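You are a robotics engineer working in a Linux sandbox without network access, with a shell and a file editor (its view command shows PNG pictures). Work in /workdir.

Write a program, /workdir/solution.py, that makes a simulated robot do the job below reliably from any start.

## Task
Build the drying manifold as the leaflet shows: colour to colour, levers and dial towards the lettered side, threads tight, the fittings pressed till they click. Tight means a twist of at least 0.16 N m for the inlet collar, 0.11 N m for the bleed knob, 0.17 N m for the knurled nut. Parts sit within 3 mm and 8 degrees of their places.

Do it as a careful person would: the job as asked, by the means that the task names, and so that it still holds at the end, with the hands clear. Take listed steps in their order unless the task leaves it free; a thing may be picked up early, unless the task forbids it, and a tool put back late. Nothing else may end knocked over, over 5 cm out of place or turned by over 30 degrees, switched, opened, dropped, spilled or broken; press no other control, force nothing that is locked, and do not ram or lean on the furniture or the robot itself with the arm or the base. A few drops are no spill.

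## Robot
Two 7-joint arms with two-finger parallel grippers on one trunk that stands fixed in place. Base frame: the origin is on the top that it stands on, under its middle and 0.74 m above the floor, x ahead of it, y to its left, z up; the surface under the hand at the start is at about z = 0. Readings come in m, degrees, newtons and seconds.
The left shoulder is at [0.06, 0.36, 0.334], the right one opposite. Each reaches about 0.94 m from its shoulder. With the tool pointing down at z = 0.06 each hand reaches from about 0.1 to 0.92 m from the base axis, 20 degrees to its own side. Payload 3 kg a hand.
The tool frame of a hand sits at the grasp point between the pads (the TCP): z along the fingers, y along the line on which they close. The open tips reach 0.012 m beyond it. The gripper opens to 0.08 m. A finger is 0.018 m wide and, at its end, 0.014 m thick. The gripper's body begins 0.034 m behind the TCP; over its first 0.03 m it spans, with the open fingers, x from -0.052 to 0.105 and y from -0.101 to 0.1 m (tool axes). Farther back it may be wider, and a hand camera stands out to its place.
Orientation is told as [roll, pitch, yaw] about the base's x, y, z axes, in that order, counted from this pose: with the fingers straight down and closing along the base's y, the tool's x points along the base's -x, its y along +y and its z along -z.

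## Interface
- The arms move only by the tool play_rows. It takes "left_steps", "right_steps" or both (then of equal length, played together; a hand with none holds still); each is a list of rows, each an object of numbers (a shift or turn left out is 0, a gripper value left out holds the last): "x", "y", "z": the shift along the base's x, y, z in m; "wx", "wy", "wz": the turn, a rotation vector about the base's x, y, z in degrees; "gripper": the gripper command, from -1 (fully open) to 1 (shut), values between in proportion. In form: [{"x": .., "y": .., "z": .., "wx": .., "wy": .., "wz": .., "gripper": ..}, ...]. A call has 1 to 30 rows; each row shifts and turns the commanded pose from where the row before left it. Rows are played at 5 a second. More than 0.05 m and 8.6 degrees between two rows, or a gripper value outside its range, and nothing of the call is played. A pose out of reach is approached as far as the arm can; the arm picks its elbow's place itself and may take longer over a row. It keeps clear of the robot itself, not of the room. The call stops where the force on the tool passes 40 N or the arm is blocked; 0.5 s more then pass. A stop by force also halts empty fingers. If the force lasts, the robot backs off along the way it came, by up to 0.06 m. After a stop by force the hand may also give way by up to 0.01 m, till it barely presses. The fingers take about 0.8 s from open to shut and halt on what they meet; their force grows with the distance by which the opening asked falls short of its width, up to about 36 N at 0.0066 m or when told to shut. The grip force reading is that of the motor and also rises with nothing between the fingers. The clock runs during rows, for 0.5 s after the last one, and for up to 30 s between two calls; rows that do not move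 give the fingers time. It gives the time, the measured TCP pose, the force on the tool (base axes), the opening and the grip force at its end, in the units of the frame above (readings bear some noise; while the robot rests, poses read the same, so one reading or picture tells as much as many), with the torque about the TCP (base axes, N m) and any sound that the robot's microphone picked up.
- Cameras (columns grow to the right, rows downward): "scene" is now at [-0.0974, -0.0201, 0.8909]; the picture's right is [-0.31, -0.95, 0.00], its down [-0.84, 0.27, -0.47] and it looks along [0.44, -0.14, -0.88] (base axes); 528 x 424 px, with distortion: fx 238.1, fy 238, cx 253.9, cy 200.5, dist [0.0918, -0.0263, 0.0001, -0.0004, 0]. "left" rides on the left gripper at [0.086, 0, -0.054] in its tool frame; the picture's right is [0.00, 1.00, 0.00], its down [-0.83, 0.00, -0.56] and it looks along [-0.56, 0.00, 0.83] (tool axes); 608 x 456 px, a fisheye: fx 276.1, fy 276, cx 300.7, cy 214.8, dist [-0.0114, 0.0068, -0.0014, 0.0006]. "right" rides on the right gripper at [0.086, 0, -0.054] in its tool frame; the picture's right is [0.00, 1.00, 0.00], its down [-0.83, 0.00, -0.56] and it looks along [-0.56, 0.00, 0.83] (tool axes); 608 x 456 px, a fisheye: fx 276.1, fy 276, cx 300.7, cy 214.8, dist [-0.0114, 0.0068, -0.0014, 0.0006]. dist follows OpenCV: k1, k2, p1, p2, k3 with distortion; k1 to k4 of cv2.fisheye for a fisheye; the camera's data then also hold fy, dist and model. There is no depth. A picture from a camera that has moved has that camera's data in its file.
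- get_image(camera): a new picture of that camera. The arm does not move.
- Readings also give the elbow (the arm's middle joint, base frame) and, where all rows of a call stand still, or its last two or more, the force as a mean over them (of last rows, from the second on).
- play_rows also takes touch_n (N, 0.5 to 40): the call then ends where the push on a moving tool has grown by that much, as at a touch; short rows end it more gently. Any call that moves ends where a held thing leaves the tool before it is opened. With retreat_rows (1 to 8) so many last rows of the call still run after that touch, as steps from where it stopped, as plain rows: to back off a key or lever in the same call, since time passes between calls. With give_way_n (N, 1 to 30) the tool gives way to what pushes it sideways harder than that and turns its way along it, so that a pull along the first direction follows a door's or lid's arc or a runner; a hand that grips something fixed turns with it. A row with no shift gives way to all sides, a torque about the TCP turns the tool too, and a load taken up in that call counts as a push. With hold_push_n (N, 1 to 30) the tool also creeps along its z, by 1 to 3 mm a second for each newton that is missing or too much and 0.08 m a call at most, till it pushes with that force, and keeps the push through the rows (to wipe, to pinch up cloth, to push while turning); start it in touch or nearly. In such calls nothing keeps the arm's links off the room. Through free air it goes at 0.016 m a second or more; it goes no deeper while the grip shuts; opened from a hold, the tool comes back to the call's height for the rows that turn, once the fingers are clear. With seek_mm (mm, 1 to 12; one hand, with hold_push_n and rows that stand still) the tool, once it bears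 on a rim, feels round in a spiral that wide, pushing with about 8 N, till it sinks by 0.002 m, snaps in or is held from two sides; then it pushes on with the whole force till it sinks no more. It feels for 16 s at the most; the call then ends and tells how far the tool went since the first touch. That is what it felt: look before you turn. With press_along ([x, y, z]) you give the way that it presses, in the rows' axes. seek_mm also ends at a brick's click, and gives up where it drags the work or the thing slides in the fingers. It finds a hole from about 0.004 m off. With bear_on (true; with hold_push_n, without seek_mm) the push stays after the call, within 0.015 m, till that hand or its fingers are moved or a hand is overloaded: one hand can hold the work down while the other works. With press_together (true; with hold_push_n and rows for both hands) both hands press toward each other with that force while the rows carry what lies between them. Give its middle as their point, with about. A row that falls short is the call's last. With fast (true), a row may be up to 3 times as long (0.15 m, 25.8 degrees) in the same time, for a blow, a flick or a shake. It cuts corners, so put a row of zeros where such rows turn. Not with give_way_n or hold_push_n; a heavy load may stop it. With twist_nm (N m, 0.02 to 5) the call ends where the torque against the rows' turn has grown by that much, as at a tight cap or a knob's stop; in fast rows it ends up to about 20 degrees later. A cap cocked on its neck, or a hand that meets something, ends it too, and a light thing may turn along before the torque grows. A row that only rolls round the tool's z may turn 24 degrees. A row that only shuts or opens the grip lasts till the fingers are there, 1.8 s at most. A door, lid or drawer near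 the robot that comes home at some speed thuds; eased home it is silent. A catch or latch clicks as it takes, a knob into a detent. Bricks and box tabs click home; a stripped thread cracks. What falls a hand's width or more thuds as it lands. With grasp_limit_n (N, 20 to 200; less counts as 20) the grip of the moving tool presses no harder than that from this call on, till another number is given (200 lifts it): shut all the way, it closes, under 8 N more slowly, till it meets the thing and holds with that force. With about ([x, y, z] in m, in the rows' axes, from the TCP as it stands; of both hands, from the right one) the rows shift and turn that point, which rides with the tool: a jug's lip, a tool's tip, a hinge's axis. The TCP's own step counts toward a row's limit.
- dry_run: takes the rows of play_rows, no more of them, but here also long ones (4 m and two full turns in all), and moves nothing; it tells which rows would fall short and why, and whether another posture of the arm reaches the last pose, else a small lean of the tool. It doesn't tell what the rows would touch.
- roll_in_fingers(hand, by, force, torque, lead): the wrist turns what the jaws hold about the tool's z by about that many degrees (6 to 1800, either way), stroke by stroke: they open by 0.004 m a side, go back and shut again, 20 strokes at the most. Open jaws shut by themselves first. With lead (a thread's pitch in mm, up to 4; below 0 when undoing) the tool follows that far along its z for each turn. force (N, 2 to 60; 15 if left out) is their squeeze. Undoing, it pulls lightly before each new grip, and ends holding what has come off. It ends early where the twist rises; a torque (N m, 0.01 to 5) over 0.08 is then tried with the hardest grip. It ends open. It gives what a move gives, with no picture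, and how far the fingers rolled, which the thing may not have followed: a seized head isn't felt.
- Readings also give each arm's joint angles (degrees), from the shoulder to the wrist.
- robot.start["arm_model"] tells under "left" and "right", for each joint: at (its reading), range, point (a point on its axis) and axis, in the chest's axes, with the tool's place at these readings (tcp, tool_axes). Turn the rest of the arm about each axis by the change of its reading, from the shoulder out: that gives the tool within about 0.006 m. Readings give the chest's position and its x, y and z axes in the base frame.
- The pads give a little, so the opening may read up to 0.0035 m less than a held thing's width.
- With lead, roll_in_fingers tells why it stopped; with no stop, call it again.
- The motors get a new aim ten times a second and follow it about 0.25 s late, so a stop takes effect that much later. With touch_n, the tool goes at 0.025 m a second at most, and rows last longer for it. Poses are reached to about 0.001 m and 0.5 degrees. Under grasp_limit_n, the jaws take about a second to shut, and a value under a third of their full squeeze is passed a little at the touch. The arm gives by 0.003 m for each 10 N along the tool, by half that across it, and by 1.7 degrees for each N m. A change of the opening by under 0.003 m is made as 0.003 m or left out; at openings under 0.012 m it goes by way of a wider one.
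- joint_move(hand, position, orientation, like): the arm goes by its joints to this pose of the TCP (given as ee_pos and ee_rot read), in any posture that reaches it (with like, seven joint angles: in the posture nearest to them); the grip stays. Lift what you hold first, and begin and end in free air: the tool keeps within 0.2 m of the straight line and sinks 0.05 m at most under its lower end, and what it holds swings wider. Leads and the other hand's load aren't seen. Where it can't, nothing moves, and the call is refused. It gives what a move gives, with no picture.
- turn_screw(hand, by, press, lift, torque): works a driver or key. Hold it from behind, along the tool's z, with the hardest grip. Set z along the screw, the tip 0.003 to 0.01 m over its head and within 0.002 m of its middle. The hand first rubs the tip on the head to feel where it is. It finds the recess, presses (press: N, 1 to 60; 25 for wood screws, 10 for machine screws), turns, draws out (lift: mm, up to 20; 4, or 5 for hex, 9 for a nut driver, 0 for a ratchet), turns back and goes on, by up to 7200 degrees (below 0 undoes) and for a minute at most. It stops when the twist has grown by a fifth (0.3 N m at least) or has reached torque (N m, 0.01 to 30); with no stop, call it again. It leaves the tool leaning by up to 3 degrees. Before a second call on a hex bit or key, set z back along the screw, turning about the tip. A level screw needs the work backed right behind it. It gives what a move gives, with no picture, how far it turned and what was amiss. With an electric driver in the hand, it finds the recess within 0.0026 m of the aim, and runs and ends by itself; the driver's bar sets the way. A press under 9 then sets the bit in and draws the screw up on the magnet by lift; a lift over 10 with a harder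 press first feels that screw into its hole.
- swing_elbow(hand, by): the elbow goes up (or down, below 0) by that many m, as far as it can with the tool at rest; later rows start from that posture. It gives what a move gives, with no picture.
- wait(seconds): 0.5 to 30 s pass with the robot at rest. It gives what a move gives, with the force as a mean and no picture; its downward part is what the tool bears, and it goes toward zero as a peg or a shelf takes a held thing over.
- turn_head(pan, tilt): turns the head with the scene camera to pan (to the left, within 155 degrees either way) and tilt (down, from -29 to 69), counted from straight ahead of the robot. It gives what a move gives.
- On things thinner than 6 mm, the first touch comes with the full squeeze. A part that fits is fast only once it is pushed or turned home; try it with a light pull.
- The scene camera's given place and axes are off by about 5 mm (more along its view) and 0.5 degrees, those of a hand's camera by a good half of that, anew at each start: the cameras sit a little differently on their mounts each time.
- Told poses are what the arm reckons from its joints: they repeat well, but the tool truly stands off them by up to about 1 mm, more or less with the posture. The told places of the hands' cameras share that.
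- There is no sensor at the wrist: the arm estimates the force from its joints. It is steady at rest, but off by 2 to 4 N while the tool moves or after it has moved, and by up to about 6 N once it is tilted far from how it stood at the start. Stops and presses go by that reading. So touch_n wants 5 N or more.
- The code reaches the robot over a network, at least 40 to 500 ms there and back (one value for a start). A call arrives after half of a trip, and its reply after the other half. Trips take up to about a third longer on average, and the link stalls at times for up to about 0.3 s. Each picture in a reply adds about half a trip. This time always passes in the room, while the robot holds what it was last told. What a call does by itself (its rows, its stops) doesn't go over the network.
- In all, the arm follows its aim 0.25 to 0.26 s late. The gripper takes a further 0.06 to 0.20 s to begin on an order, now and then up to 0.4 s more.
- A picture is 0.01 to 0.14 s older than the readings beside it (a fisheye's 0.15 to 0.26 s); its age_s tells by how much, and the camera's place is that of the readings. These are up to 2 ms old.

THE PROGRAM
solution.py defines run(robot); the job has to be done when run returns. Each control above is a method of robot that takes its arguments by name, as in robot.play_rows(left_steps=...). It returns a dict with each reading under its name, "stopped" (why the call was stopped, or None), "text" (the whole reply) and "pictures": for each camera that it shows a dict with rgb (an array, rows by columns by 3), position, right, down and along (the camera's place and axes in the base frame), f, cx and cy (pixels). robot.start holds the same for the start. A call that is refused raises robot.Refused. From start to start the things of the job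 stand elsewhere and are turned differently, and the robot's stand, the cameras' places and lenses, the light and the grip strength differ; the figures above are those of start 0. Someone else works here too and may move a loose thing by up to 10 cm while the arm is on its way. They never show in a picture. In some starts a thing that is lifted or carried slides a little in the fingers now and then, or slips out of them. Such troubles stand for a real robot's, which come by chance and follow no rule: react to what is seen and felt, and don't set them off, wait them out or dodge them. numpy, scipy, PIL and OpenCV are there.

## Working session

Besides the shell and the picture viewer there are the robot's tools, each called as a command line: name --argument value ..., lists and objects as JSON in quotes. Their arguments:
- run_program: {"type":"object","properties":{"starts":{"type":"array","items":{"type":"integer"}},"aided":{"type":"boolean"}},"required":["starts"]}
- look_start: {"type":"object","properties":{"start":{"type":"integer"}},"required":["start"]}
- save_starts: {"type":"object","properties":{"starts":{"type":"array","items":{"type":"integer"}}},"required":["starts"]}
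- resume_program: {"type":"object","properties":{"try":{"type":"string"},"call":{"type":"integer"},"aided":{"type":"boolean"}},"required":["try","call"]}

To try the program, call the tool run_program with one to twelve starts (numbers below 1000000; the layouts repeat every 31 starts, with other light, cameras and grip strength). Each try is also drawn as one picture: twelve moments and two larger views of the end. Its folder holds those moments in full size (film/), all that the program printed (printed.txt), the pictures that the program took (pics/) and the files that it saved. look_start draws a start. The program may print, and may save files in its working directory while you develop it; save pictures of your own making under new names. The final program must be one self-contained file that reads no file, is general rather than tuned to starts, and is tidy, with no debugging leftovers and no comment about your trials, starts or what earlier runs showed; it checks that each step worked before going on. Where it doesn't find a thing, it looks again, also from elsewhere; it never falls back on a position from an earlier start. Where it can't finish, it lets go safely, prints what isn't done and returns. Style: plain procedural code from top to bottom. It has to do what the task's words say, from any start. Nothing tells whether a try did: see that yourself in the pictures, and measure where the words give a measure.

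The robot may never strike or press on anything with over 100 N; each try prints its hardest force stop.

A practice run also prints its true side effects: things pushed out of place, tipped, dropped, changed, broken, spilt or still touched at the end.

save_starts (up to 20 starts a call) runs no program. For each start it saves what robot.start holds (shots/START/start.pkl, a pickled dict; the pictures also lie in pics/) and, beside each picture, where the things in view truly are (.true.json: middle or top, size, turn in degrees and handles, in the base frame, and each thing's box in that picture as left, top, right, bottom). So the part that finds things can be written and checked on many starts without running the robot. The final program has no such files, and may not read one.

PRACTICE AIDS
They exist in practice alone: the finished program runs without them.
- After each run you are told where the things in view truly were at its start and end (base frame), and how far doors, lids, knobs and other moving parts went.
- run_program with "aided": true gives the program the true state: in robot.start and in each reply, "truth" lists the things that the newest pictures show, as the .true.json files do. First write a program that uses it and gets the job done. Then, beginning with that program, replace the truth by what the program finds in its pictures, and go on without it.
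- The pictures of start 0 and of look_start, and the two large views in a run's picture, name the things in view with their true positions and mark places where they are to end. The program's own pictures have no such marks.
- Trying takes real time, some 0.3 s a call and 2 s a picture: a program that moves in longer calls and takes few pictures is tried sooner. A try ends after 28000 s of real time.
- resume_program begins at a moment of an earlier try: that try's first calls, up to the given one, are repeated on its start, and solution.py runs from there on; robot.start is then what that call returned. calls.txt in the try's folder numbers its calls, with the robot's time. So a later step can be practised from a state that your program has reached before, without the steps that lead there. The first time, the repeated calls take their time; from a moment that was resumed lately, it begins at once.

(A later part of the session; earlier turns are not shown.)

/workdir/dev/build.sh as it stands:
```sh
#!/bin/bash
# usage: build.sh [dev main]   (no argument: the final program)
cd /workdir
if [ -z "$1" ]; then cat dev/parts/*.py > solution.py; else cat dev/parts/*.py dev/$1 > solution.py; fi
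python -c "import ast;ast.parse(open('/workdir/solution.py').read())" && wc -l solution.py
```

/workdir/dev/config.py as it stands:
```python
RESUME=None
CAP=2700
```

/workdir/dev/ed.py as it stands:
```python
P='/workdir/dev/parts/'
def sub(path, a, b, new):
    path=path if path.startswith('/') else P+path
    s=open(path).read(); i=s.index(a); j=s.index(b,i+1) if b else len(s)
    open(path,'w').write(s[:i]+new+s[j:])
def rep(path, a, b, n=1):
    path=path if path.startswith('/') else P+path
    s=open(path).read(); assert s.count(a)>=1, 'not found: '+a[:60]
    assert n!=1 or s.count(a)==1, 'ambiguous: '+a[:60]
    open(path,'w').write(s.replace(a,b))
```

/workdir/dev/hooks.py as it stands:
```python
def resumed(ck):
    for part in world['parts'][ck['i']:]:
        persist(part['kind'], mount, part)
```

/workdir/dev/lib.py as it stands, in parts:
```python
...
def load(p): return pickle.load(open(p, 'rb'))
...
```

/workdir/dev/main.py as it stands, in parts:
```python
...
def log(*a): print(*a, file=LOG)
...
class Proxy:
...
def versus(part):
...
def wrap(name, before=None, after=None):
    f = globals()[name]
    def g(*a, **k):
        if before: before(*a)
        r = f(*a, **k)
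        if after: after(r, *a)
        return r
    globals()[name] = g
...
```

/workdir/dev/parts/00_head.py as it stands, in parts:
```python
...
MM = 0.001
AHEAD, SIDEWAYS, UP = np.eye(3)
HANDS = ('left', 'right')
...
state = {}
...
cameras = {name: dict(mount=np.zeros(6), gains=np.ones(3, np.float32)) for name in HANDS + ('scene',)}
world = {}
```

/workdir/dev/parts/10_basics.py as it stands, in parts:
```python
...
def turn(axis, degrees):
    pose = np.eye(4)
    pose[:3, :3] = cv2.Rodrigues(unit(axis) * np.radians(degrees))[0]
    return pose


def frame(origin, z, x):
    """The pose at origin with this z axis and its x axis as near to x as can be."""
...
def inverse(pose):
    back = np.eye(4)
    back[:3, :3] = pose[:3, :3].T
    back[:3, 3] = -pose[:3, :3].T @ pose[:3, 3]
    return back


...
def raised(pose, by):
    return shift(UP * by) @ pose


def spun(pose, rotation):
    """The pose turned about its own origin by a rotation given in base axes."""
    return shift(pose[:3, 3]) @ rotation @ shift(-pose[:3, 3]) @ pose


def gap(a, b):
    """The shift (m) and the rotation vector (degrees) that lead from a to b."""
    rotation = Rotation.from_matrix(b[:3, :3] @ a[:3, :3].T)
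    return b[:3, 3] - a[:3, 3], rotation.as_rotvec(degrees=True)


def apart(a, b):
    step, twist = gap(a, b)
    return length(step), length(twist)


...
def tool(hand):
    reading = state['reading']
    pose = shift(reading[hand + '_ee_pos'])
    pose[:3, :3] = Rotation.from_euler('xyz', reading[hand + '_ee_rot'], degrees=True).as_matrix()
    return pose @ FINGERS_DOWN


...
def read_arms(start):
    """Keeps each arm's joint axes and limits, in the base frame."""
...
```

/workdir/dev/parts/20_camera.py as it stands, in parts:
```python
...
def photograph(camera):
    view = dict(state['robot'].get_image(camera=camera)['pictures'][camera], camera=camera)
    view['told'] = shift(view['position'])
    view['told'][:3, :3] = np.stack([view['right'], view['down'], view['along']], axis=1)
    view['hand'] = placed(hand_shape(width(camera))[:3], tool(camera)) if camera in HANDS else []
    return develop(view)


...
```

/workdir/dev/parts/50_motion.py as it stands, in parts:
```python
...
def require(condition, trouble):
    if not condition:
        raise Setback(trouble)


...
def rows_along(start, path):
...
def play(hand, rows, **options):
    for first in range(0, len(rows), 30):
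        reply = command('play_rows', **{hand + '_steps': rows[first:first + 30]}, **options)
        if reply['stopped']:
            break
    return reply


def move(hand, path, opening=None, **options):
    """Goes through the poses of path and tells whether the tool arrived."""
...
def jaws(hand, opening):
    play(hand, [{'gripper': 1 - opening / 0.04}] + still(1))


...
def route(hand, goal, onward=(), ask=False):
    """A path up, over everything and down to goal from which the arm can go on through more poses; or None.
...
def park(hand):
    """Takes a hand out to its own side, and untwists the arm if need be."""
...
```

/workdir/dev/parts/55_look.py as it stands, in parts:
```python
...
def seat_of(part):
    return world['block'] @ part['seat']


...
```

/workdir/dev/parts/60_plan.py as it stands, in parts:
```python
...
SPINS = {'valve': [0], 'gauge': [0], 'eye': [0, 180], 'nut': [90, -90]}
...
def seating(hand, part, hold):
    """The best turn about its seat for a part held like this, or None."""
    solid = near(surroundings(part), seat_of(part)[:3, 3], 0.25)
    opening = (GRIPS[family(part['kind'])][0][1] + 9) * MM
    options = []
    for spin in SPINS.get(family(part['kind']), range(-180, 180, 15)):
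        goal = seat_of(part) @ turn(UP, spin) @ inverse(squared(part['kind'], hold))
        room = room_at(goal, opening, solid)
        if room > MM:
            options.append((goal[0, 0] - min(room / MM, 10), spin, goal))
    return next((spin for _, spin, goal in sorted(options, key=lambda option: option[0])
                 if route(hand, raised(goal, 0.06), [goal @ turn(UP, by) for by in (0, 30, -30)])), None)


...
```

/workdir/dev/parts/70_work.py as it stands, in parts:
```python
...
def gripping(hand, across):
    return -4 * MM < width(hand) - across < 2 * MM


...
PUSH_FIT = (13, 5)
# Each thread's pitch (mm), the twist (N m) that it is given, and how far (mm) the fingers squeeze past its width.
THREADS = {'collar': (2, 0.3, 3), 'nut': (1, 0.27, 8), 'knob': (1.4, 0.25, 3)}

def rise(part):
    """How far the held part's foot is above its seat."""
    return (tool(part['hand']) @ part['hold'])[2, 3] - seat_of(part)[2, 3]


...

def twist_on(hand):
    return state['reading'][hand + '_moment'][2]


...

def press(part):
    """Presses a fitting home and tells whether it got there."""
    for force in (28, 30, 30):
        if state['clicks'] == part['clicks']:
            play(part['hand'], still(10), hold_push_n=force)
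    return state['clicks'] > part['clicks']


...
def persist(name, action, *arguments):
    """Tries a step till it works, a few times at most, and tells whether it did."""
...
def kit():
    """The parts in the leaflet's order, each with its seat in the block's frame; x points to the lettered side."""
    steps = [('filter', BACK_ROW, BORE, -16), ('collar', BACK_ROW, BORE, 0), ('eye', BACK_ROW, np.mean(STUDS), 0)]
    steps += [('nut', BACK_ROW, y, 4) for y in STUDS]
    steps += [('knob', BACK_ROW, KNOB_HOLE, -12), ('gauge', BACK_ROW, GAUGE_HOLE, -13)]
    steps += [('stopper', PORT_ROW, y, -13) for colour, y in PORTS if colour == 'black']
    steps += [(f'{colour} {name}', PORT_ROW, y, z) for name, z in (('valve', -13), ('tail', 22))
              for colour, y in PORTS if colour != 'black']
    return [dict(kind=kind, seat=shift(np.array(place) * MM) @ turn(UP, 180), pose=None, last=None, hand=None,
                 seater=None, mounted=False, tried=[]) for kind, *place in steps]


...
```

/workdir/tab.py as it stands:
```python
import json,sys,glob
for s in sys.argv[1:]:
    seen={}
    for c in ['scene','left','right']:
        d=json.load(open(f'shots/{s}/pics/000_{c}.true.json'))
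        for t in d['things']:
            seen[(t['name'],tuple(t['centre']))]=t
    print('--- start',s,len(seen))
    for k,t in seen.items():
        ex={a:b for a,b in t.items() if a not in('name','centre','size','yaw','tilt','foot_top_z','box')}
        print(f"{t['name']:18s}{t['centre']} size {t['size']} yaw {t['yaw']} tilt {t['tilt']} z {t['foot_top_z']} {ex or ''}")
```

View /tmp/a.png

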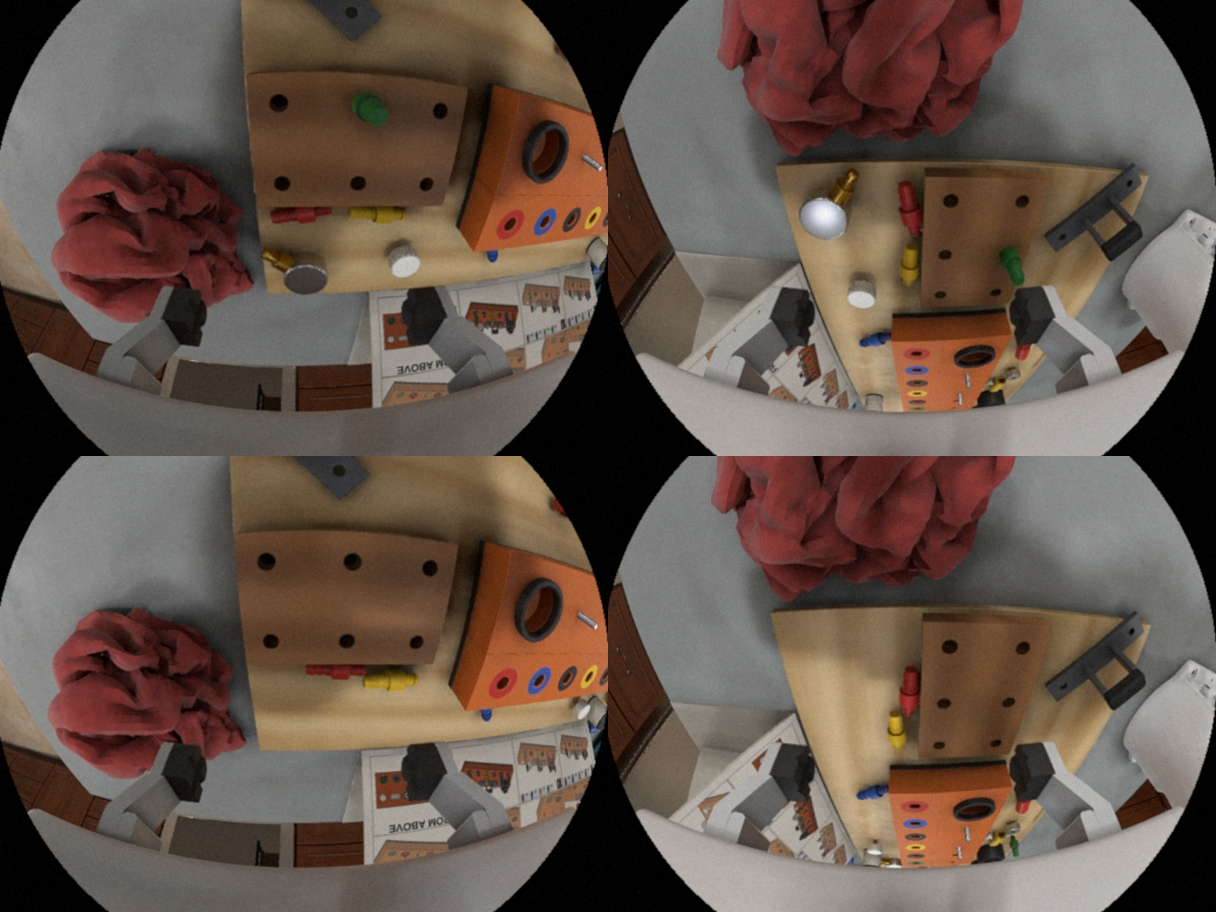

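```bash
cd /workdir
for k in 3 8 9 11 12 2 14; do echo "--- $k"; python tab.py $k | cut -c1-110; done | head -140; sed -n '/screw/,/^$/p' runs/014_start9/solution.py | head -60
```

```text
--- 3
--- start 3 16
manifold block    [0.405, -0.18, 0.04] size [0.3, 0.128, 0.061] yaw -90.0 tilt 0 z [0.009, 0.07] 
pleated filter    [0.45, 0.03, 0.03] size [0.036, 0.036, 0.042] yaw 149.0 tilt 0 z [0.009, 0.051] 
hanging eye       [0.267, -0.129, 0.037] size [0.112, 0.026, 0.056] yaw 55.0 tilt 0 z [0.009, 0.065] 
inlet collar      [0.473, 0.105, 0.034] size [0.056, 0.056, 0.05] yaw -90.0 tilt 0 z [0.009, 0.059] 
knurled nut       [0.235, -0.221, 0.019] size [0.025, 0.025, 0.019] yaw -174.0 tilt 0 z [0.009, 0.028] 
knurled nut       [0.195, -0.136, 0.019] size [0.025, 0.025, 0.019] yaw -118.0 tilt 0 z [0.009, 0.028] 
bleed knob        [0.338, -0.474, 0.026] size [0.026, 0.026, 0.026] yaw -90.0 tilt 0 z [0.013, 0.039] 
pressure gauge    [0.493, -0.407, 0.018] size [0.04, 0.018, 0.065] yaw 36.0 tilt 90 z [0.009, 0.027] 
blanking stopper  [0.237, 0.122, 0.019] size [0.02, 0.02, 0.028] yaw 151.0 tilt 90 z [0.009, 0.029] 
blanking stopper  [0.557, 0.062, 0.01] size [0.02, 0.02, 0.028] yaw 72.0 tilt 90 z [-0.002, 0.022] 
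red valve         [0.295, 0.015, 0.017] size [0.02, 0.028, 0.048] yaw -39.0 tilt 90 z [0.003, 0.032] 
blue valve        [0.389, 0.11, 0.036] size [0.02, 0.028, 0.048] yaw -90.0 tilt 0 z [0.012, 0.06] 
yellow valve      [0.313, -0.233, 0.017] size [0.02, 0.028, 0.048] yaw -89.0 tilt 90 z [0.003, 0.032] 
green valve       [0.389, 0.006, 0.036] size [0.02, 0.028, 0.048] yaw -90.0 tilt 0 z [0.012, 0.06] 
red hose tail     [0.393, -0.474, 0.035] size [0.017, 0.017, 0.046] yaw -90.0 tilt 0 z [0.012, 0.058] 
blue hose tail    [0.468, -0.352, 0.018] size [0.017, 0.017, 0.046] yaw 160.0 tilt 90 z [0.009, 0.026] 
--- 8
--- start 8 16
manifold block    [0.405, -0.18, 0.04] size [0.3, 0.128, 0.061] yaw -90.0 tilt 0 z [0.009, 0.07] 
pleated filter    [0.578, 0.106, 0.021] size [0.036, 0.036, 0.042] yaw 57.0 tilt 0 z [0.0, 0.042] 
hanging eye       [0.258, -0.122, 0.037] size [0.112, 0.026, 0.056] yaw -77.0 tilt 0 z [0.009, 0.065] 
inlet collar      [0.441, 0.108, 0.034] size [0.056, 0.056, 0.05] yaw -7.0 tilt 0 z [0.009, 0.059] 
knurled nut       [0.122, -0.215, 0.01] size [0.025, 0.025, 0.019] yaw 137.0 tilt 0 z [0.0, 0.019] 
knurled nut       [0.216, -0.361, 0.019] size [0.025, 0.025, 0.019] yaw -2.0 tilt 0 z [0.009, 0.028] 
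bleed knob        [0.338, -0.474, 0.026] size [0.026, 0.026, 0.026] yaw -90.0 tilt 0 z [0.013, 0.039] 
pressure gauge    [0.457, -0.447, 0.018] size [0.04, 0.018, 0.065] yaw -145.0 tilt 90 z [0.009, 0.027] 
blanking stopper  [0.315, -0.124, 0.019] size [0.02, 0.02, 0.028] yaw -91.0 tilt 90 z [0.009, 0.029] 
blanking stopper  [0.494, 0.019, 0.019] size [0.02, 0.02, 0.028] yaw -124.0 tilt 90 z [0.009, 0.029] 
red valve         [0.285, 0.054, 0.017] size [0.02, 0.028, 0.048] yaw 165.0 tilt 90 z [0.003, 0.032] 
blue valve        [0.433, 0.04, 0.017] size [0.02, 0.028, 0.048] yaw 6.0 tilt 90 z [0.003, 0.032] 
yellow valve      [0.229, 0.051, 0.017] size [0.02, 0.028, 0.048] yaw -174.0 tilt 90 z [0.003, 0.032] 
green valve       [0.389, 0.006, 0.036] size [0.02, 0.028, 0.048] yaw -90.0 tilt 0 z [0.012, 0.06] 
red hose tail     [0.441, -0.388, 0.018] size [0.017, 0.017, 0.046] yaw 87.0 tilt 90 z [0.009, 0.026] 
blue hose tail    [0.338, -0.37, 0.035] size [0.017, 0.017, 0.046] yaw -90.0 tilt 0 z [0.012, 0.058] 
--- 9
--- start 9 16
manifold block    [0.405, -0.18, 0.04] size [0.3, 0.128, 0.061] yaw -90.0 tilt 0 z [0.009, 0.07] 
pleated filter    [0.478, 0.025, 0.03] size [0.036, 0.036, 0.042] yaw -90.0 tilt 0 z [0.009, 0.051] 
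hanging eye       [0.27, -0.16, 0.037] size [0.112, 0.026, 0.056] yaw 58.0 tilt 0 z [0.009, 0.065] 
inlet collar      [0.473, 0.105, 0.034] size [0.056, 0.056, 0.05] yaw -90.0 tilt 0 z [0.009, 0.059] 
knurled nut       [0.223, -0.257, 0.019] size [0.025, 0.025, 0.019] yaw -29.0 tilt 0 z [0.009, 0.028] 
knurled nut       [0.141, -0.196, 0.01] size [0.025, 0.025, 0.019] yaw -178.0 tilt 0 z [0.0, 0.019] 
bleed knob        [0.484, -0.457, 0.022] size [0.026, 0.026, 0.026] yaw -163.0 tilt 0 z [0.009, 0.035] 
pressure gauge    [0.393, -0.422, 0.045] size [0.04, 0.018, 0.065] yaw -90.0 tilt 0 z [0.012, 0.077] 
blanking stopper  [0.214, 0.067, 0.019] size [0.02, 0.02, 0.028] yaw 35.0 tilt 90 z [0.008, 0.03] 
blanking stopper  [0.393, 0.058, 0.026] size [0.02, 0.02, 0.028] yaw -90.0 tilt 0 z [0.012, 0.04] 
red valve         [0.277, -0.08, 0.017] size [0.02, 0.028, 0.048] yaw -24.0 tilt 90 z [0.003, 0.032] 
blue valve        [0.389, 0.11, 0.036] size [0.02, 0.028, 0.048] yaw -90.0 tilt 0 z [0.012, 0.06] 
yellow valve      [0.229, 0.154, 0.008] size [0.02, 0.028, 0.048] yaw 92.0 tilt 90 z [-0.006, 0.023] 
green valve       [0.506, -0.123, 0.017] size [0.02, 0.028, 0.048] yaw 86.0 tilt 90 z [0.003, 0.032] 
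red hose tail     [0.445, -0.437, 0.017] size [0.017, 0.017, 0.046] yaw -174.0 tilt 90 z [0.007, 0.027] 
blue hose tail    [0.441, -0.369, 0.017] size [0.017, 0.017, 0.046] yaw -149.0 tilt 90 z [0.007, 0.027] 
--- 11
--- start 11 16
manifold block    [0.405, -0.18, 0.04] size [0.3, 0.128, 0.061] yaw -90.0 tilt 0 z [0.009, 0.07] 
pleated filter    [0.59, 0.068, 0.021] size [0.036, 0.036, 0.042] yaw -91.0 tilt 0 z [0.0, 0.042] 
hanging eye       [0.227, 0.049, 0.037] size [0.112, 0.026, 0.056] yaw -84.0 tilt 0 z [0.009, 0.065] 
inlet collar      [0.473, 0.105, 0.034] size [0.056, 0.056, 0.05] yaw -90.0 tilt 0 z [0.009, 0.059] 
knurled nut       [0.166, -0.153, 0.01] size [0.025, 0.025, 0.019] yaw -18.0 tilt 0 z [0.0, 0.019] 
knurled nut       [0.21, -0.069, 0.019] size [0.025, 0.025, 0.019] yaw -21.0 tilt 0 z [0.009, 0.028] 
bleed knob        [0.448, -0.479, 0.022] size [0.026, 0.026, 0.026] yaw 155.0 tilt 0 z [0.009, 0.035] 
pressure gauge    [0.503, -0.146, 0.018] size [0.04, 0.018, 0.065] yaw -77.0 tilt 90 z [0.009, 0.027] 
blanking stopper  [0.279, 0.041, 0.019] size [0.02, 0.02, 0.028] yaw -171.0 tilt 90 z [0.009, 0.029] 
blanking stopper  [0.555, 0.117, 0.01] size [0.02, 0.02, 0.028] yaw 78.0 tilt 90 z [0.0, 0.02] 
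red valve         [0.285, 0.082, 0.017] size [0.02, 0.028, 0.048] yaw 6.0 tilt 90 z [0.003, 0.032] 
blue valve        [0.389, 0.11, 0.036] size [0.02, 0.028, 0.048] yaw -90.0 tilt 0 z [0.012, 0.06] 
yellow valve      [0.302, -0.02, 0.018] size [0.02, 0.028, 0.048] yaw -19.0 tilt 90 z [0.003, 0.032] 
green valve       [0.473, 0.039, 0.017] size [0.02, 0.028, 0.048] yaw -113.0 tilt 90 z [0.003, 0.032] 
red hose tail     [0.393, -0.474, 0.035] size [0.017, 0.017, 0.046] yaw -90.0 tilt 0 z [0.012, 0.058] 
blue hose tail    [0.338, -0.37, 0.035] size [0.017, 0.017, 0.046] yaw -90.0 tilt 0 z [0.012, 0.058] 
--- 12
--- start 12 16
manifold block    [0.405, -0.18, 0.04] size [0.3, 0.128, 0.061] yaw -90.0 tilt 0 z [0.009, 0.07] 
pleated filter    [0.478, 0.025, 0.03] size [0.036, 0.036, 0.042] yaw -90.0 tilt 0 z [0.009, 0.051] 
hanging eye       [0.274, -0.137, 0.037] size [0.112, 0.026, 0.056] yaw 131.0 tilt 0 z [0.009, 0.065] 
inlet collar      [0.604, 0.102, 0.025] size [0.056, 0.056, 0.05] yaw -176.0 tilt 0 z [0.0, 0.05] 
knurled nut       [0.248, -0.023, 0.019] size [0.025, 0.025, 0.019] yaw 18.0 tilt 0 z [0.009, 0.028] 
knurled nut       [0.243, -0.327, 0.019] size [0.025, 0.025, 0.019] yaw 82.0 tilt 0 z [0.009, 0.028] 
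bleed knob        [0.338, -0.474, 0.026] size [0.026, 0.026, 0.026] yaw -90.0 tilt 0 z [0.013, 0.039] 
pressure gauge    [0.47, -0.467, 0.018] size [0.04, 0.018, 0.065] yaw 128.0 tilt 90 z [0.009, 0.027] 
blanking stopper  [0.221, 0.05, 0.019] size [0.02, 0.02, 0.028] yaw -117.0 tilt 90 z [0.006, 0.032] 
blanking stopper  [0.393, 0.058, 0.026] size [0.02, 0.02, 0.028] yaw -90.0 tilt 0 z [0.012, 0.04] 
red valve         [0.296, 0.026, 0.017] size [0.02, 0.028, 0.048] yaw -26.0 tilt 90 z [0.003, 0.032] 
blue valve        [0.389, 0.11, 0.036] size [0.02, 0.028, 0.048] yaw -90.0 tilt 0 z [0.012, 0.06] 
yellow valve      [0.221, 0.092, 0.017] size [0.02, 0.028, 0.048] yaw -122.0 tilt 90 z [0.003, 0.032] 
green valve       [0.389, 0.006, 0.036] size [0.02, 0.028, 0.048] yaw -90.0 tilt 0 z [0.012, 0.06] 
red hose tail     [0.425, -0.482, 0.017] size [0.017, 0.017, 0.046] yaw 164.0 tilt 90 z [0.007, 0.027] 
blue hose tail    [0.502, -0.255, 0.017] size [0.017, 0.017, 0.046] yaw 137.0 tilt 90 z [0.007, 0.027] 
--- 2
--- start 2 16
manifold block    [0.405, -0.18, 0.04] size [0.3, 0.128, 0.061] yaw -90.0 tilt 0 z [0.009, 0.07] 
pleated filter    [0.477, 0.013, 0.03] size [0.036, 0.036, 0.042] yaw -128.0 tilt 0 z [0.009, 0.051] 
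hanging eye       [0.258, -0.18, 0.037] size [0.112, 0.026, 0.056] yaw -90.0 tilt 0 z [0.009, 0.065] 
inlet collar      [0.473, 0.105, 0.034] size [0.056, 0.056, 0.05] yaw -90.0 tilt 0 z [0.009, 0.059] 
knurled nut       [0.213, -0.139, 0.019] size [0.025, 0.025, 0.019] yaw 103.0 tilt 0 z [0.009, 0.028] 
knurled nut       [0.115, -0.171, 0.01] size [0.025, 0.025, 0.019] yaw -141.0 tilt 0 z [0.0, 0.019] 
bleed knob        [0.497, -0.431, 0.022] size [0.026, 0.026, 0.026] yaw 111.0 tilt 0 z [0.009, 0.035] 
pressure gauge    [0.44, -0.42, 0.018] size [0.04, 0.018, 0.065] yaw 41.0 tilt 90 z [0.009, 0.027] 
blanking stopper  [0.299, -0.079, 0.019] size [0.02, 0.02, 0.028] yaw -59.0 tilt 90 z [0.007, 0.031] 
blanking stopper  [0.56, 0.05, 0.014] size [0.02, 0.02, 0.028] yaw -9.0 tilt 180 z [0.0, 0.028] 
red valve         [0.313, -0.196, 0.017] size [0.02, 0.028, 0.048] yaw 52.0 tilt 90 z [0.003, 0.032] 
blue valve        [0.597, 0.121, 0.008] size [0.02, 0.028, 0.048] yaw -144.0 tilt 90 z [-0.006, 0.023] 
yellow valve      [0.226, 0.081, 0.017] size [0.02, 0.028, 0.048] yaw -156.0 tilt 90 z [0.003, 0.032] 
green valve       [0.389, 0.006, 0.036] size [0.02, 0.028, 0.048] yaw -90.0 tilt 0 z [0.012, 0.06] 
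red hose tail     [0.426, -0.491, 0.017] size [0.017, 0.017, 0.046] yaw -171.0 tilt 90 z [0.007, 0.027] 
blue hose tail    [0.504, -0.327, 0.017] size [0.017, 0.017, 0.046] yaw 130.0 tilt 90 z [0.007, 0.027] 
--- 14
--- start 14 16
manifold block    [0.405, 0.12, 0.04] size [0.3, 0.128, 0.061] yaw -90.0 tilt 0 z [0.009, 0.07] 
pleated filter    [0.493, 0.343, 0.03] size [0.036, 0.036, 0.042] yaw 15.0 tilt 0 z [0.009, 0.051] 
hanging eye       [0.275, 0.203, 0.037] size [0.112, 0.026, 0.056] yaw 79.0 tilt 0 z [0.009, 0.065] 
inlet collar      [0.473, 0.405, 0.034] size [0.056, 0.056, 0.05] yaw -90.0 tilt 0 z [0.009, 0.059] 
knurled nut       [0.109, 0.063, 0.01] size [0.025, 0.025, 0.019] yaw -41.0 tilt 0 z [0.0, 0.019] 
knurled nut       [0.215, 0.037, 0.019] size [0.025, 0.025, 0.019] yaw -41.0 tilt 0 z [0.009, 0.028] 
bleed knob        [0.44, -0.073, 0.022] size [0.026, 0.026, 0.026] yaw -171.0 tilt 0 z [0.009, 0.035] 
pressure gauge    [0.488, -0.17, 0.018] size [0.04, 0.018, 0.065] yaw -65.0 tilt 90 z [0.009, 0.027] 
blanking stopper  [0.279, 0.397, 0.019] size [0.02, 0.02, 0.028] yaw -178.0 tilt 90 z [0.009, 0.029] 
blanking stopper  [0.574, 0.364, 0.01] size [0.02, 0.02, 0.028] yaw -174.0 tilt 90 z [0.0, 0.02] 
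red valve         [0.327, 0.358, 0.036] size [0.02, 0.028, 0.048] yaw -90.0 tilt 0 z [0.012, 0.06] 
blue valve        [0.389, 0.41, 0.036] size [0.02, 0.028, 0.048] yaw -90.0 tilt 0 z [0.012, 0.06] 
yellow valve      [0.327, 0.306, 0.036] size [0.02, 0.028, 0.048] yaw -90.0 tilt 0 z [0.012, 0.06] 
green valve       [0.553, 0.415, 0.014] size [0.02, 0.028, 0.048] yaw 133.0 tilt 90 z [-0.002, 0.029] 
red hose tail     [0.393, -0.174, 0.035] size [0.017, 0.017, 0.046] yaw -90.0 tilt 0 z [0.012, 0.058] 
blue hose tail    [0.444, -0.179, 0.017] size [0.017, 0.017, 0.046] yaw -142.0 tilt 90 z [0.007, 0.027] 
def screw(part):
    """Turns a threaded part till it is tight."""
    hand = part['hand']
    pitch, twist = THREADS[part['kind']]
    for _ in range(60 if part['kind'] == 'nut' else 3):
        by = 60 if part['kind'] == 'nut' else 1800
        start = tool(hand)
        if command('roll_in_fingers', hand=hand, by=by, force=20, torque=twist, lead=pitch)['stopped']:
            return
        if part['kind'] == 'nut':
            move(hand, [shift(tool(hand)[:3, 3] - start[:3, 3]) @ start])
    raise Setback('it did not get tight')

        screw(part)
    elif part['kind'] not in ENTRIES:
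        play(hand, still(10), hold_push_n=28)
    release(hand, part)
    part.update(pose=seat_of(part), mounted=True)
```

```bash
cd /workdir; grep -E "roll_in|^==" runs/014_start9/log.txt | sed -E "s/\{'hand[^}]*\}//" | cut -c1-170 | awk '/stopped|==|strokes.: [2-9]/' | head -50; grep -n -E "roll_in_fingers" runs/014_start9/calls.txt | sed -n '1,8p' | cut -c1-200;  sed -n '358,366p' runs/014_start9/calls.txt | cut -c1-200
```

```text
== mount 0 filter call 145 t 79 real 269
== mount 1 collar call 172 t 221 real 309
   #197 roll_in_fingers l  {'fingers rolled': 1180.0, 'strokes': 7} p[432.8 -57.8  96.5] f[-1.5, 0.8, -1.0] w51.7
   #198 roll_in_fingers l  {'stopped': 'the twist at the wrist rose to the torque asked for', 'fingers rolled': 111.0, 'strokes': 3} p[432.7 -57.8  95.7] f[-1.4, -0.4, 0.
== mount 2 eye call 200 t 377 real 503
== mount 3 nut call 223 t 420 real 538
== relocate 3 nut call 254 t 430 real 555
   #376 roll_in_fingers l  {'fingers rolled': 60.0, 'strokes': 2} p[ 433.3 -119.8   82.3] f[-2.4, -0.5, 1.0] w37.4
   #408 roll_in_fingers l  {'fingers rolled': 60.0, 'strokes': 2} p[ 432.6 -119.9   81.6] f[-1.9, 0.4, -0.9] w37.1
   #414 roll_in_fingers l  {'fingers rolled': 60.0, 'strokes': 2} p[ 432.1 -120.8   81.9] f[-0.4, -1.0, 0.1] w38.1
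   #416 roll_in_fingers l  {'fingers rolled': 60.0, 'strokes': 2} p[ 432.5 -120.6   82.7] f[-1.5, 0.8, 0.5] w38.1
   #418 roll_in_fingers l  {'fingers rolled': 60.0, 'strokes': 2} p[ 432.5 -120.5   82.8] f[-1.2, -0.1, 0.1] w37.1
   #420 roll_in_fingers l  {'fingers rolled': 60.0, 'strokes': 2} p[ 433.  -119.6   82.5] f[-1.5, -1.1, 1.1] w38.1
   #422 roll_in_fingers l  {'fingers rolled': 60.0, 'strokes': 2} p[ 432.5 -120.4   83.4] f[-1.2, -0.8, 0.2] w37.7
   #424 roll_in_fingers l  {'fingers rolled': 60.0, 'strokes': 2} p[ 432.3 -120.3   83.3] f[-0.5, -0.9, -0.3] w37.1
   #426 roll_in_fingers l  {'fingers rolled': 60.0, 'strokes': 2} p[ 432.1 -120.1   84.1] f[-0.3, -0.2, -1.1] w38.1
   #428 roll_in_fingers l  {'fingers rolled': 60.0, 'strokes': 2} p[ 431.2 -120.5   83.7] f[-1.4, 0.9, 0.5] w37.7
   #430 roll_in_fingers l  {'fingers rolled': 60.0, 'strokes': 2} p[ 429.6 -121.6   84.7] f[-0.3, 0.7, -0.3] w37.1
   #432 roll_in_fingers l  {'stopped': 'the jaws are shut, and hold nothing', 'fingers rolled': 0.0, 'strokes': 0} p[ 426.8 -121.3   86.8] f[-1.6, 0.5, 0.6] w0.0
== mount 4 nut call 434 t 978 real 1121
   #460 roll_in_fingers l  {'fingers rolled': 60.0, 'strokes': 2} p[ 432.8 -203.5   82.7] f[-0.4, 0.9, -1.1] w38.1
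   #462 roll_in_fingers l  {'fingers rolled': 60.0, 'strokes': 2} p[ 433.  -203.3   82.2] f[-0.9, -0.4, -0.6] w38.4
   #464 roll_in_fingers l  {'fingers rolled': 60.0, 'strokes': 2} p[ 432.5 -204.    82.8] f[-2.3, 1.2, -0.6] w38.4
   #466 roll_in_fingers l  {'fingers rolled': 60.0, 'strokes': 2} p[ 432.8 -203.5   81.7] f[-1.5, -0.4, 0.4] w38.4
   #468 roll_in_fingers l  {'fingers rolled': 60.0, 'strokes': 2} p[ 432.8 -203.2   81.8] f[-2.2, -0.2, -0.8] w38.4
   #470 roll_in_fingers l  {'fingers rolled': 60.0, 'strokes': 2} p[ 433.1 -202.8   81.6] f[-1.5, 0.7, -0.2] w38.4
   #472 roll_in_fingers l  {'fingers rolled': 60.0, 'strokes': 2} p[ 433.  -203.    82.4] f[-2.1, -1.0, -0.1] w38.4
   #474 roll_in_fingers l  {'fingers rolled': 60.0, 'strokes': 2} p[ 432.5 -203.5   82.2] f[-1.4, 0.6, -2.3] w38.4
   #476 roll_in_fingers l  {'fingers rolled': 60.0, 'strokes': 2} p[ 432.8 -203.4   82.4] f[-2.3, -0.1, -0.5] w38.4
   #478 roll_in_fingers l  {'fingers rolled': 60.0, 'strokes': 2} p[ 432.9 -203.2   81.5] f[-1.5, -0.1, -0.2] w38.4
   #480 roll_in_fingers l  {'fingers rolled': 60.0, 'strokes': 2} p[ 432.8 -203.4   81.6] f[-0.6, -0.1, -1.2] w38.4
   #482 roll_in_fingers l  {'fingers rolled': 60.0, 'strokes': 2} p[ 432.8 -203.9   80.8] f[-1.6, -0.8, 0.4] w38.4
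   #484 roll_in_fingers l  {'fingers rolled': 60.0, 'strokes': 2} p[ 432.5 -203.6   81.4] f[-1.6, 0.2, -0.9] w38.4
   #486 roll_in_fingers l  {'fingers rolled': 60.0, 'strokes': 2} p[ 432.3 -204.    81.9] f[0.0, 0.9, 0.2] w38.4
   #488 roll_in_fingers l  {'fingers rolled': 60.0, 'strokes': 2} p[ 432.4 -203.8   81.7] f[-0.9, 0.5, -0.3] w38.8
   #490 roll_in_fingers l  {'fingers rolled': 60.0, 'strokes': 2} p[ 432.6 -203.4   81.4] f[-1.0, -0.1, 0.0] w37.4
   #492 roll_in_fingers l  {'fingers rolled': 60.0, 'strokes': 2} p[ 432.6 -203.1   81.9] f[-1.1, -0.3, 0.5] w38.1
   #494 roll_in_fingers l  {'fingers rolled': 60.0, 'strokes': 2} p[ 432.3 -203.7   81.8] f[-0.7, 0.2, -0.4] w38.1
   #496 roll_in_fingers l  {'fingers rolled': 60.0, 'strokes': 2} p[ 431.5 -203.4   81.8] f[-0.7, -0.2, 0.2] w38.1
   #498 roll_in_fingers l  {'fingers rolled': 60.0, 'strokes': 2} p[ 432.4 -203.6   82. ] f[-0.8, -1.3, 0.5] w38.1
   #500 roll_in_fingers l  {'fingers rolled': 60.0, 'strokes': 2} p[ 432.7 -203.    81.6] f[-2.0, 0.0, -0.1] w38.1
   #502 roll_in_fingers l  {'fingers rolled': 60.0, 'strokes': 2} p[ 432.4 -203.6   81.6] f[0.4, 0.7, 0.1] w38.1
   #504 roll_in_fingers l  {'fingers rolled': 60.0, 'strokes': 2} p[ 432.1 -203.8   81.8] f[-1.7, 0.1, -0.6] w38.1
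   #506 roll_in_fingers l  {'fingers rolled': 60.0, 'strokes': 2} p[ 432.1 -203.6   82.1] f[-1.1, 0.4, -1.1] w37.1
   #508 roll_in_fingers l  {'fingers rolled': 60.0, 'strokes': 2} p[ 432.3 -203.3   82.7] f[0.0, -0.1, -0.4] w38.1
   #510 roll_in_fingers l  {'fingers rolled': 60.0, 'strokes': 2} p[ 432.1 -203.4   82.2] f[-2.5, 1.1, 0.0] w38.1
   #512 roll_in_fingers l  {'fingers rolled': 60.0, 'strokes': 2} p[ 431.7 -204.2   81.7] f[-2.5, 0.8, 0.7] w38.1
   #514 roll_in_fingers l  {'fingers rolled': 60.0, 'strokes': 2} p[ 431.3 -204.2   81.8] f[-1.2, 0.2, -1.2] w37.7
   #516 roll_in_fingers l  {'fingers rolled': 60.0, 'strokes': 2} p[ 431.6 -203.7   82.2] f[-2.1, -0.7, 0.1] w37.7
   #518 roll_in_fingers l  {'stopped': 'the twist at the wrist rose to the torque asked for', 'fingers rolled': 48.0, 'strokes': 2} p[ 430.4 -204.6   81.5] f[-1.3, -0.5, 
197:197 349.1 s roll_in_fingers
198:198 374.5 s roll_in_fingers
360:360 547.2 s roll_in_fingers
362:362 556.7 s roll_in_fingers
364:364 566.3 s roll_in_fingers
366:366 575.8 s roll_in_fingers
368:368 585.3 s roll_in_fingers
370:370 594.8 s roll_in_fingers
358 538.2 s play_rows
359 541.0 s play_rows
360 547.2 s roll_in_fingers
361 549.9 s play_rows
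362 556.7 s roll_in_fingers
363 559.4 s play_rows
364 566.3 s roll_in_fingers
365 569.0 s play_rows
366 575.8 s roll_in_fingers
```

```bash
cd /workdir; python - <<'E'
exec(open('dev/ed.py').read())
sub('70_work.py', "# Each thread's pitch", "\n\ndef rise", '''# For each thread: the turn (degrees) that it takes, half a stroke, the fingertips' level (mm) and the twist (N m) to end with.
THREADS = {'collar': (1080, 60, 42, 0.25), 'nut': (1700, 33, 11, 0.22), 'knob': (2250, 60, 15, 0.2)}
''')
sub('70_work.py', "def twist_on", "def press", '''def rolling(angle, step):
    count = int(abs(angle) / step) + 1
    return [{'wz': float(angle / count)} for _ in range(count)]


def screw(part):
    """Turns a threaded part in strokes that clear its neighbours and tells whether it got tight.

    Where the twist rises, it has to do so twice more in slow strokes."""
    hand, wide = part['hand'], part['width'] + 8 * MM
    turns, half, level, twist = THREADS[part['kind']]
    axis = np.r_[(tool(hand) @ part['hold'])[:2, 3], seat_of(part)[2, 3] + (level + 12) * MM]
    middle = frame(axis, -UP, tool(hand)[:3, 0])
    jaws(hand, wide)
    require(move(hand, [middle], touch_n=8), 'the fingers met something')
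    part['hold'] = inverse(tool(hand)) @ frame(axis - UP * (level + 12) * MM, UP, (tool(hand) @ part['hold'])[:3, 0])
    rises, last = 0, part['rolled'] + 1.4 * turns
    while rises < 3 and part['rolled'] < last:
        start, step = (12, 2) if rises or part['rolled'] > 1.2 * turns else (half, 23)
        play(hand, [{'gripper': 1 - wide / 0.04}] + rolling(start - gap(middle, tool(hand))[1][2], 23) + [{'gripper': 1.0}])
        require(gripping(hand, part['width']) and apart(tool(hand), middle)[0] < 4 * MM, 'the fingers did not close on it')
        rises = rises + 1 if 'torque' in str(play(hand, rolling(-2 * start, step), twist_nm=twist)['stopped']) else 0
        part['rolled'] += max(start - gap(middle, tool(hand))[1][2], 5)
    return rises == 3 and part['rolled'] > 0.75 * turns


''')
rep('70_work.py', "seater=None, mounted=False, tried=[])", "seater=None, mounted=False, tried=[], rolled=0)")
rep('60_plan.py', """                 if route(hand, raised(goal, 0.06), [goal @ turn(UP, by) for by in (0, 30, -30)])), None)""",
 """                 if route(hand, raised(goal, 0.06), [goal @ turn(UP, by * half) for by in (0, 0.5, 1, 0, -0.5, -1)])), None)""")
rep('60_plan.py', """    options = []
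    for spin in SPINS""", """    half = THREADS[part['kind']][1] if part['kind'] in THREADS else 10
    options = []
    for spin in SPINS""")
E
grep -h "twist_nm" runs/016_start48/log.txt | grep stopped | head -3 | cut -c1-500
cat > dev/exp1.py <<'E'
exec(open('/workdir/dev/main.py').read().split("_run = run")[0])
def which(start):
    for k in range(31):
        s = pickle.load(open(f'/workdir/shots/{k}/start.pkl', 'rb'))
        if np.allclose(s['left_ee_pos'], start['left_ee_pos'], atol=3e-4) and np.allclose(s['right_ee_pos'], start['right_ee_pos'], atol=3e-4): return k
def from_cache(k):
    c = pickle.load(open(f'/workdir/dev/cache/{k}.pkl', 'rb')); cameras.update(c['cameras'])
    w = pickle.load(open(f'/workdir/dev/cache/w{k}.pkl', 'rb')); world.update(w); world['parts'] = kit(); world['misses'] = []
    for p, o in zip(world['parts'], w['parts']): p['pose'] = o['pose']; p['score'] = o.get('score', 0.6)
def run(robot):
    robot = Proxy(robot); k = which(robot.start); log('layout', k)
    state.update(robot=robot, reading=robot.start, clicks=0); read_arms(robot.start); world['parts'] = kit()
    try:
        for hand in HANDS:
            move(hand, [raised(tool(hand), max(0, 0.33 - tool(hand)[2, 3]))]); park(hand)
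        from_cache(k)
        exec(open('/workdir/dev/exp_body.py').read(), globals(), dict(k=k, P=world['parts'], robot=robot))
    finally:
        log(f"cpu {time.process_time():.0f}")
        log(f"== end call {D['n']} t {state['reading']['t']:.0f} real {time.time() - T0:.0f}")
E
cat > dev/exp_body.py <<'E'
def turn_test(r, p):
    if 'valve' in p['kind'] and r and not D.get('turned'):
        D['turned'] = 1; h = p['hand']
        photograph(h); log('  before turn', versus(p))
        play(h, rolling(12, 2), twist_nm=0.6); photograph(h); log('  after turn', versus(p))
        play(h, rolling(-12, 2), twist_nm=0.6); photograph(h); log('  turned back', versus(p))
wrap('press', None, turn_test)
todo = {9: (1, 2, 3, 5), 12: (2, 3, 4), 2: (5, 1, 7, 8), 3: (6, 7, 9, 10, 13), 8: (6, 10, 12, 14, 16), 14: (6, 9, 11, 13, 15), 4: (2, 3, 4), 5: (2, 3, 4)}[k]
for i in todo:
    if not persist(P[i]['kind'], mount, P[i]): break
E
echo "RESUME=None
CAP=900" > dev/config.py; sed -i "s/wrap('screw', None, lambda r, p: log(f\"  screwed {r}\"))/wrap('screw', None, lambda r, p: log(f\"  screwed {r} rolled {p['rolled']:.0f}\"))/" dev/main.py; dev/build.sh exp1.py
```

```text
   #770 play_rows l {'twist_nm': 0.3} {'stopped': 'stopped in row 12 (left hand): the torque grew by the amount asked; the commanded pose is now the measured one', 'stopped in row 12 (left hand)': 'the torque grew by the amount asked; the commanded pose is now the measured one'} p[ 347.8 -286.    99.5] f[-1.7, -0.3, 4.4] m0.01 w39.8
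   #796 play_rows l {'twist_nm': 0.3} {'stopped': 'stopped in row 2 (left hand): the torque grew by the amount asked; the commanded pose is now the measured one', 'stopped in row 2 (left hand)': 'the torque grew by the amount asked; the commanded pose is now the measured one'} p[ 348.5 -285.5   96.3] f[2.3, -0.5, 1.3] m-0.05 w33.3
   #801 play_rows l {'twist_nm': 0.3} {'stopped': 'stopped in row 2 (left hand): the torque grew by the amount asked; the commanded pose is now the measured one', 'stopped in row 2 (left hand)': 'the torque grew by the amount asked; the commanded pose is now the measured one'} p[ 347.5 -284.8   96.4] f[0.2, -0.1, 1.0] m0.13 w33.3
1700 solution.py
```

```bash
cd /workdir; python - <<'E'
exec(open('dev/ed.py').read())
rep('70_work.py', """        play(hand, [{'gripper': 1 - wide / 0.04}] + rolling(start - gap(middle, tool(hand))[1][2], 23) + [{'gripper': 1.0}])
""", """        back = (rows_along(tool(hand), [spun(middle, turn(UP, start))]) if rises
                else rolling(start - gap(middle, tool(hand))[1][2], 23))
        play(hand, [{'gripper': 1 - wide / 0.04}] + back + [{'gripper': 1.0}])
""")
E
dev/build.sh exp1.py
```

```text
1702 solution.py
```

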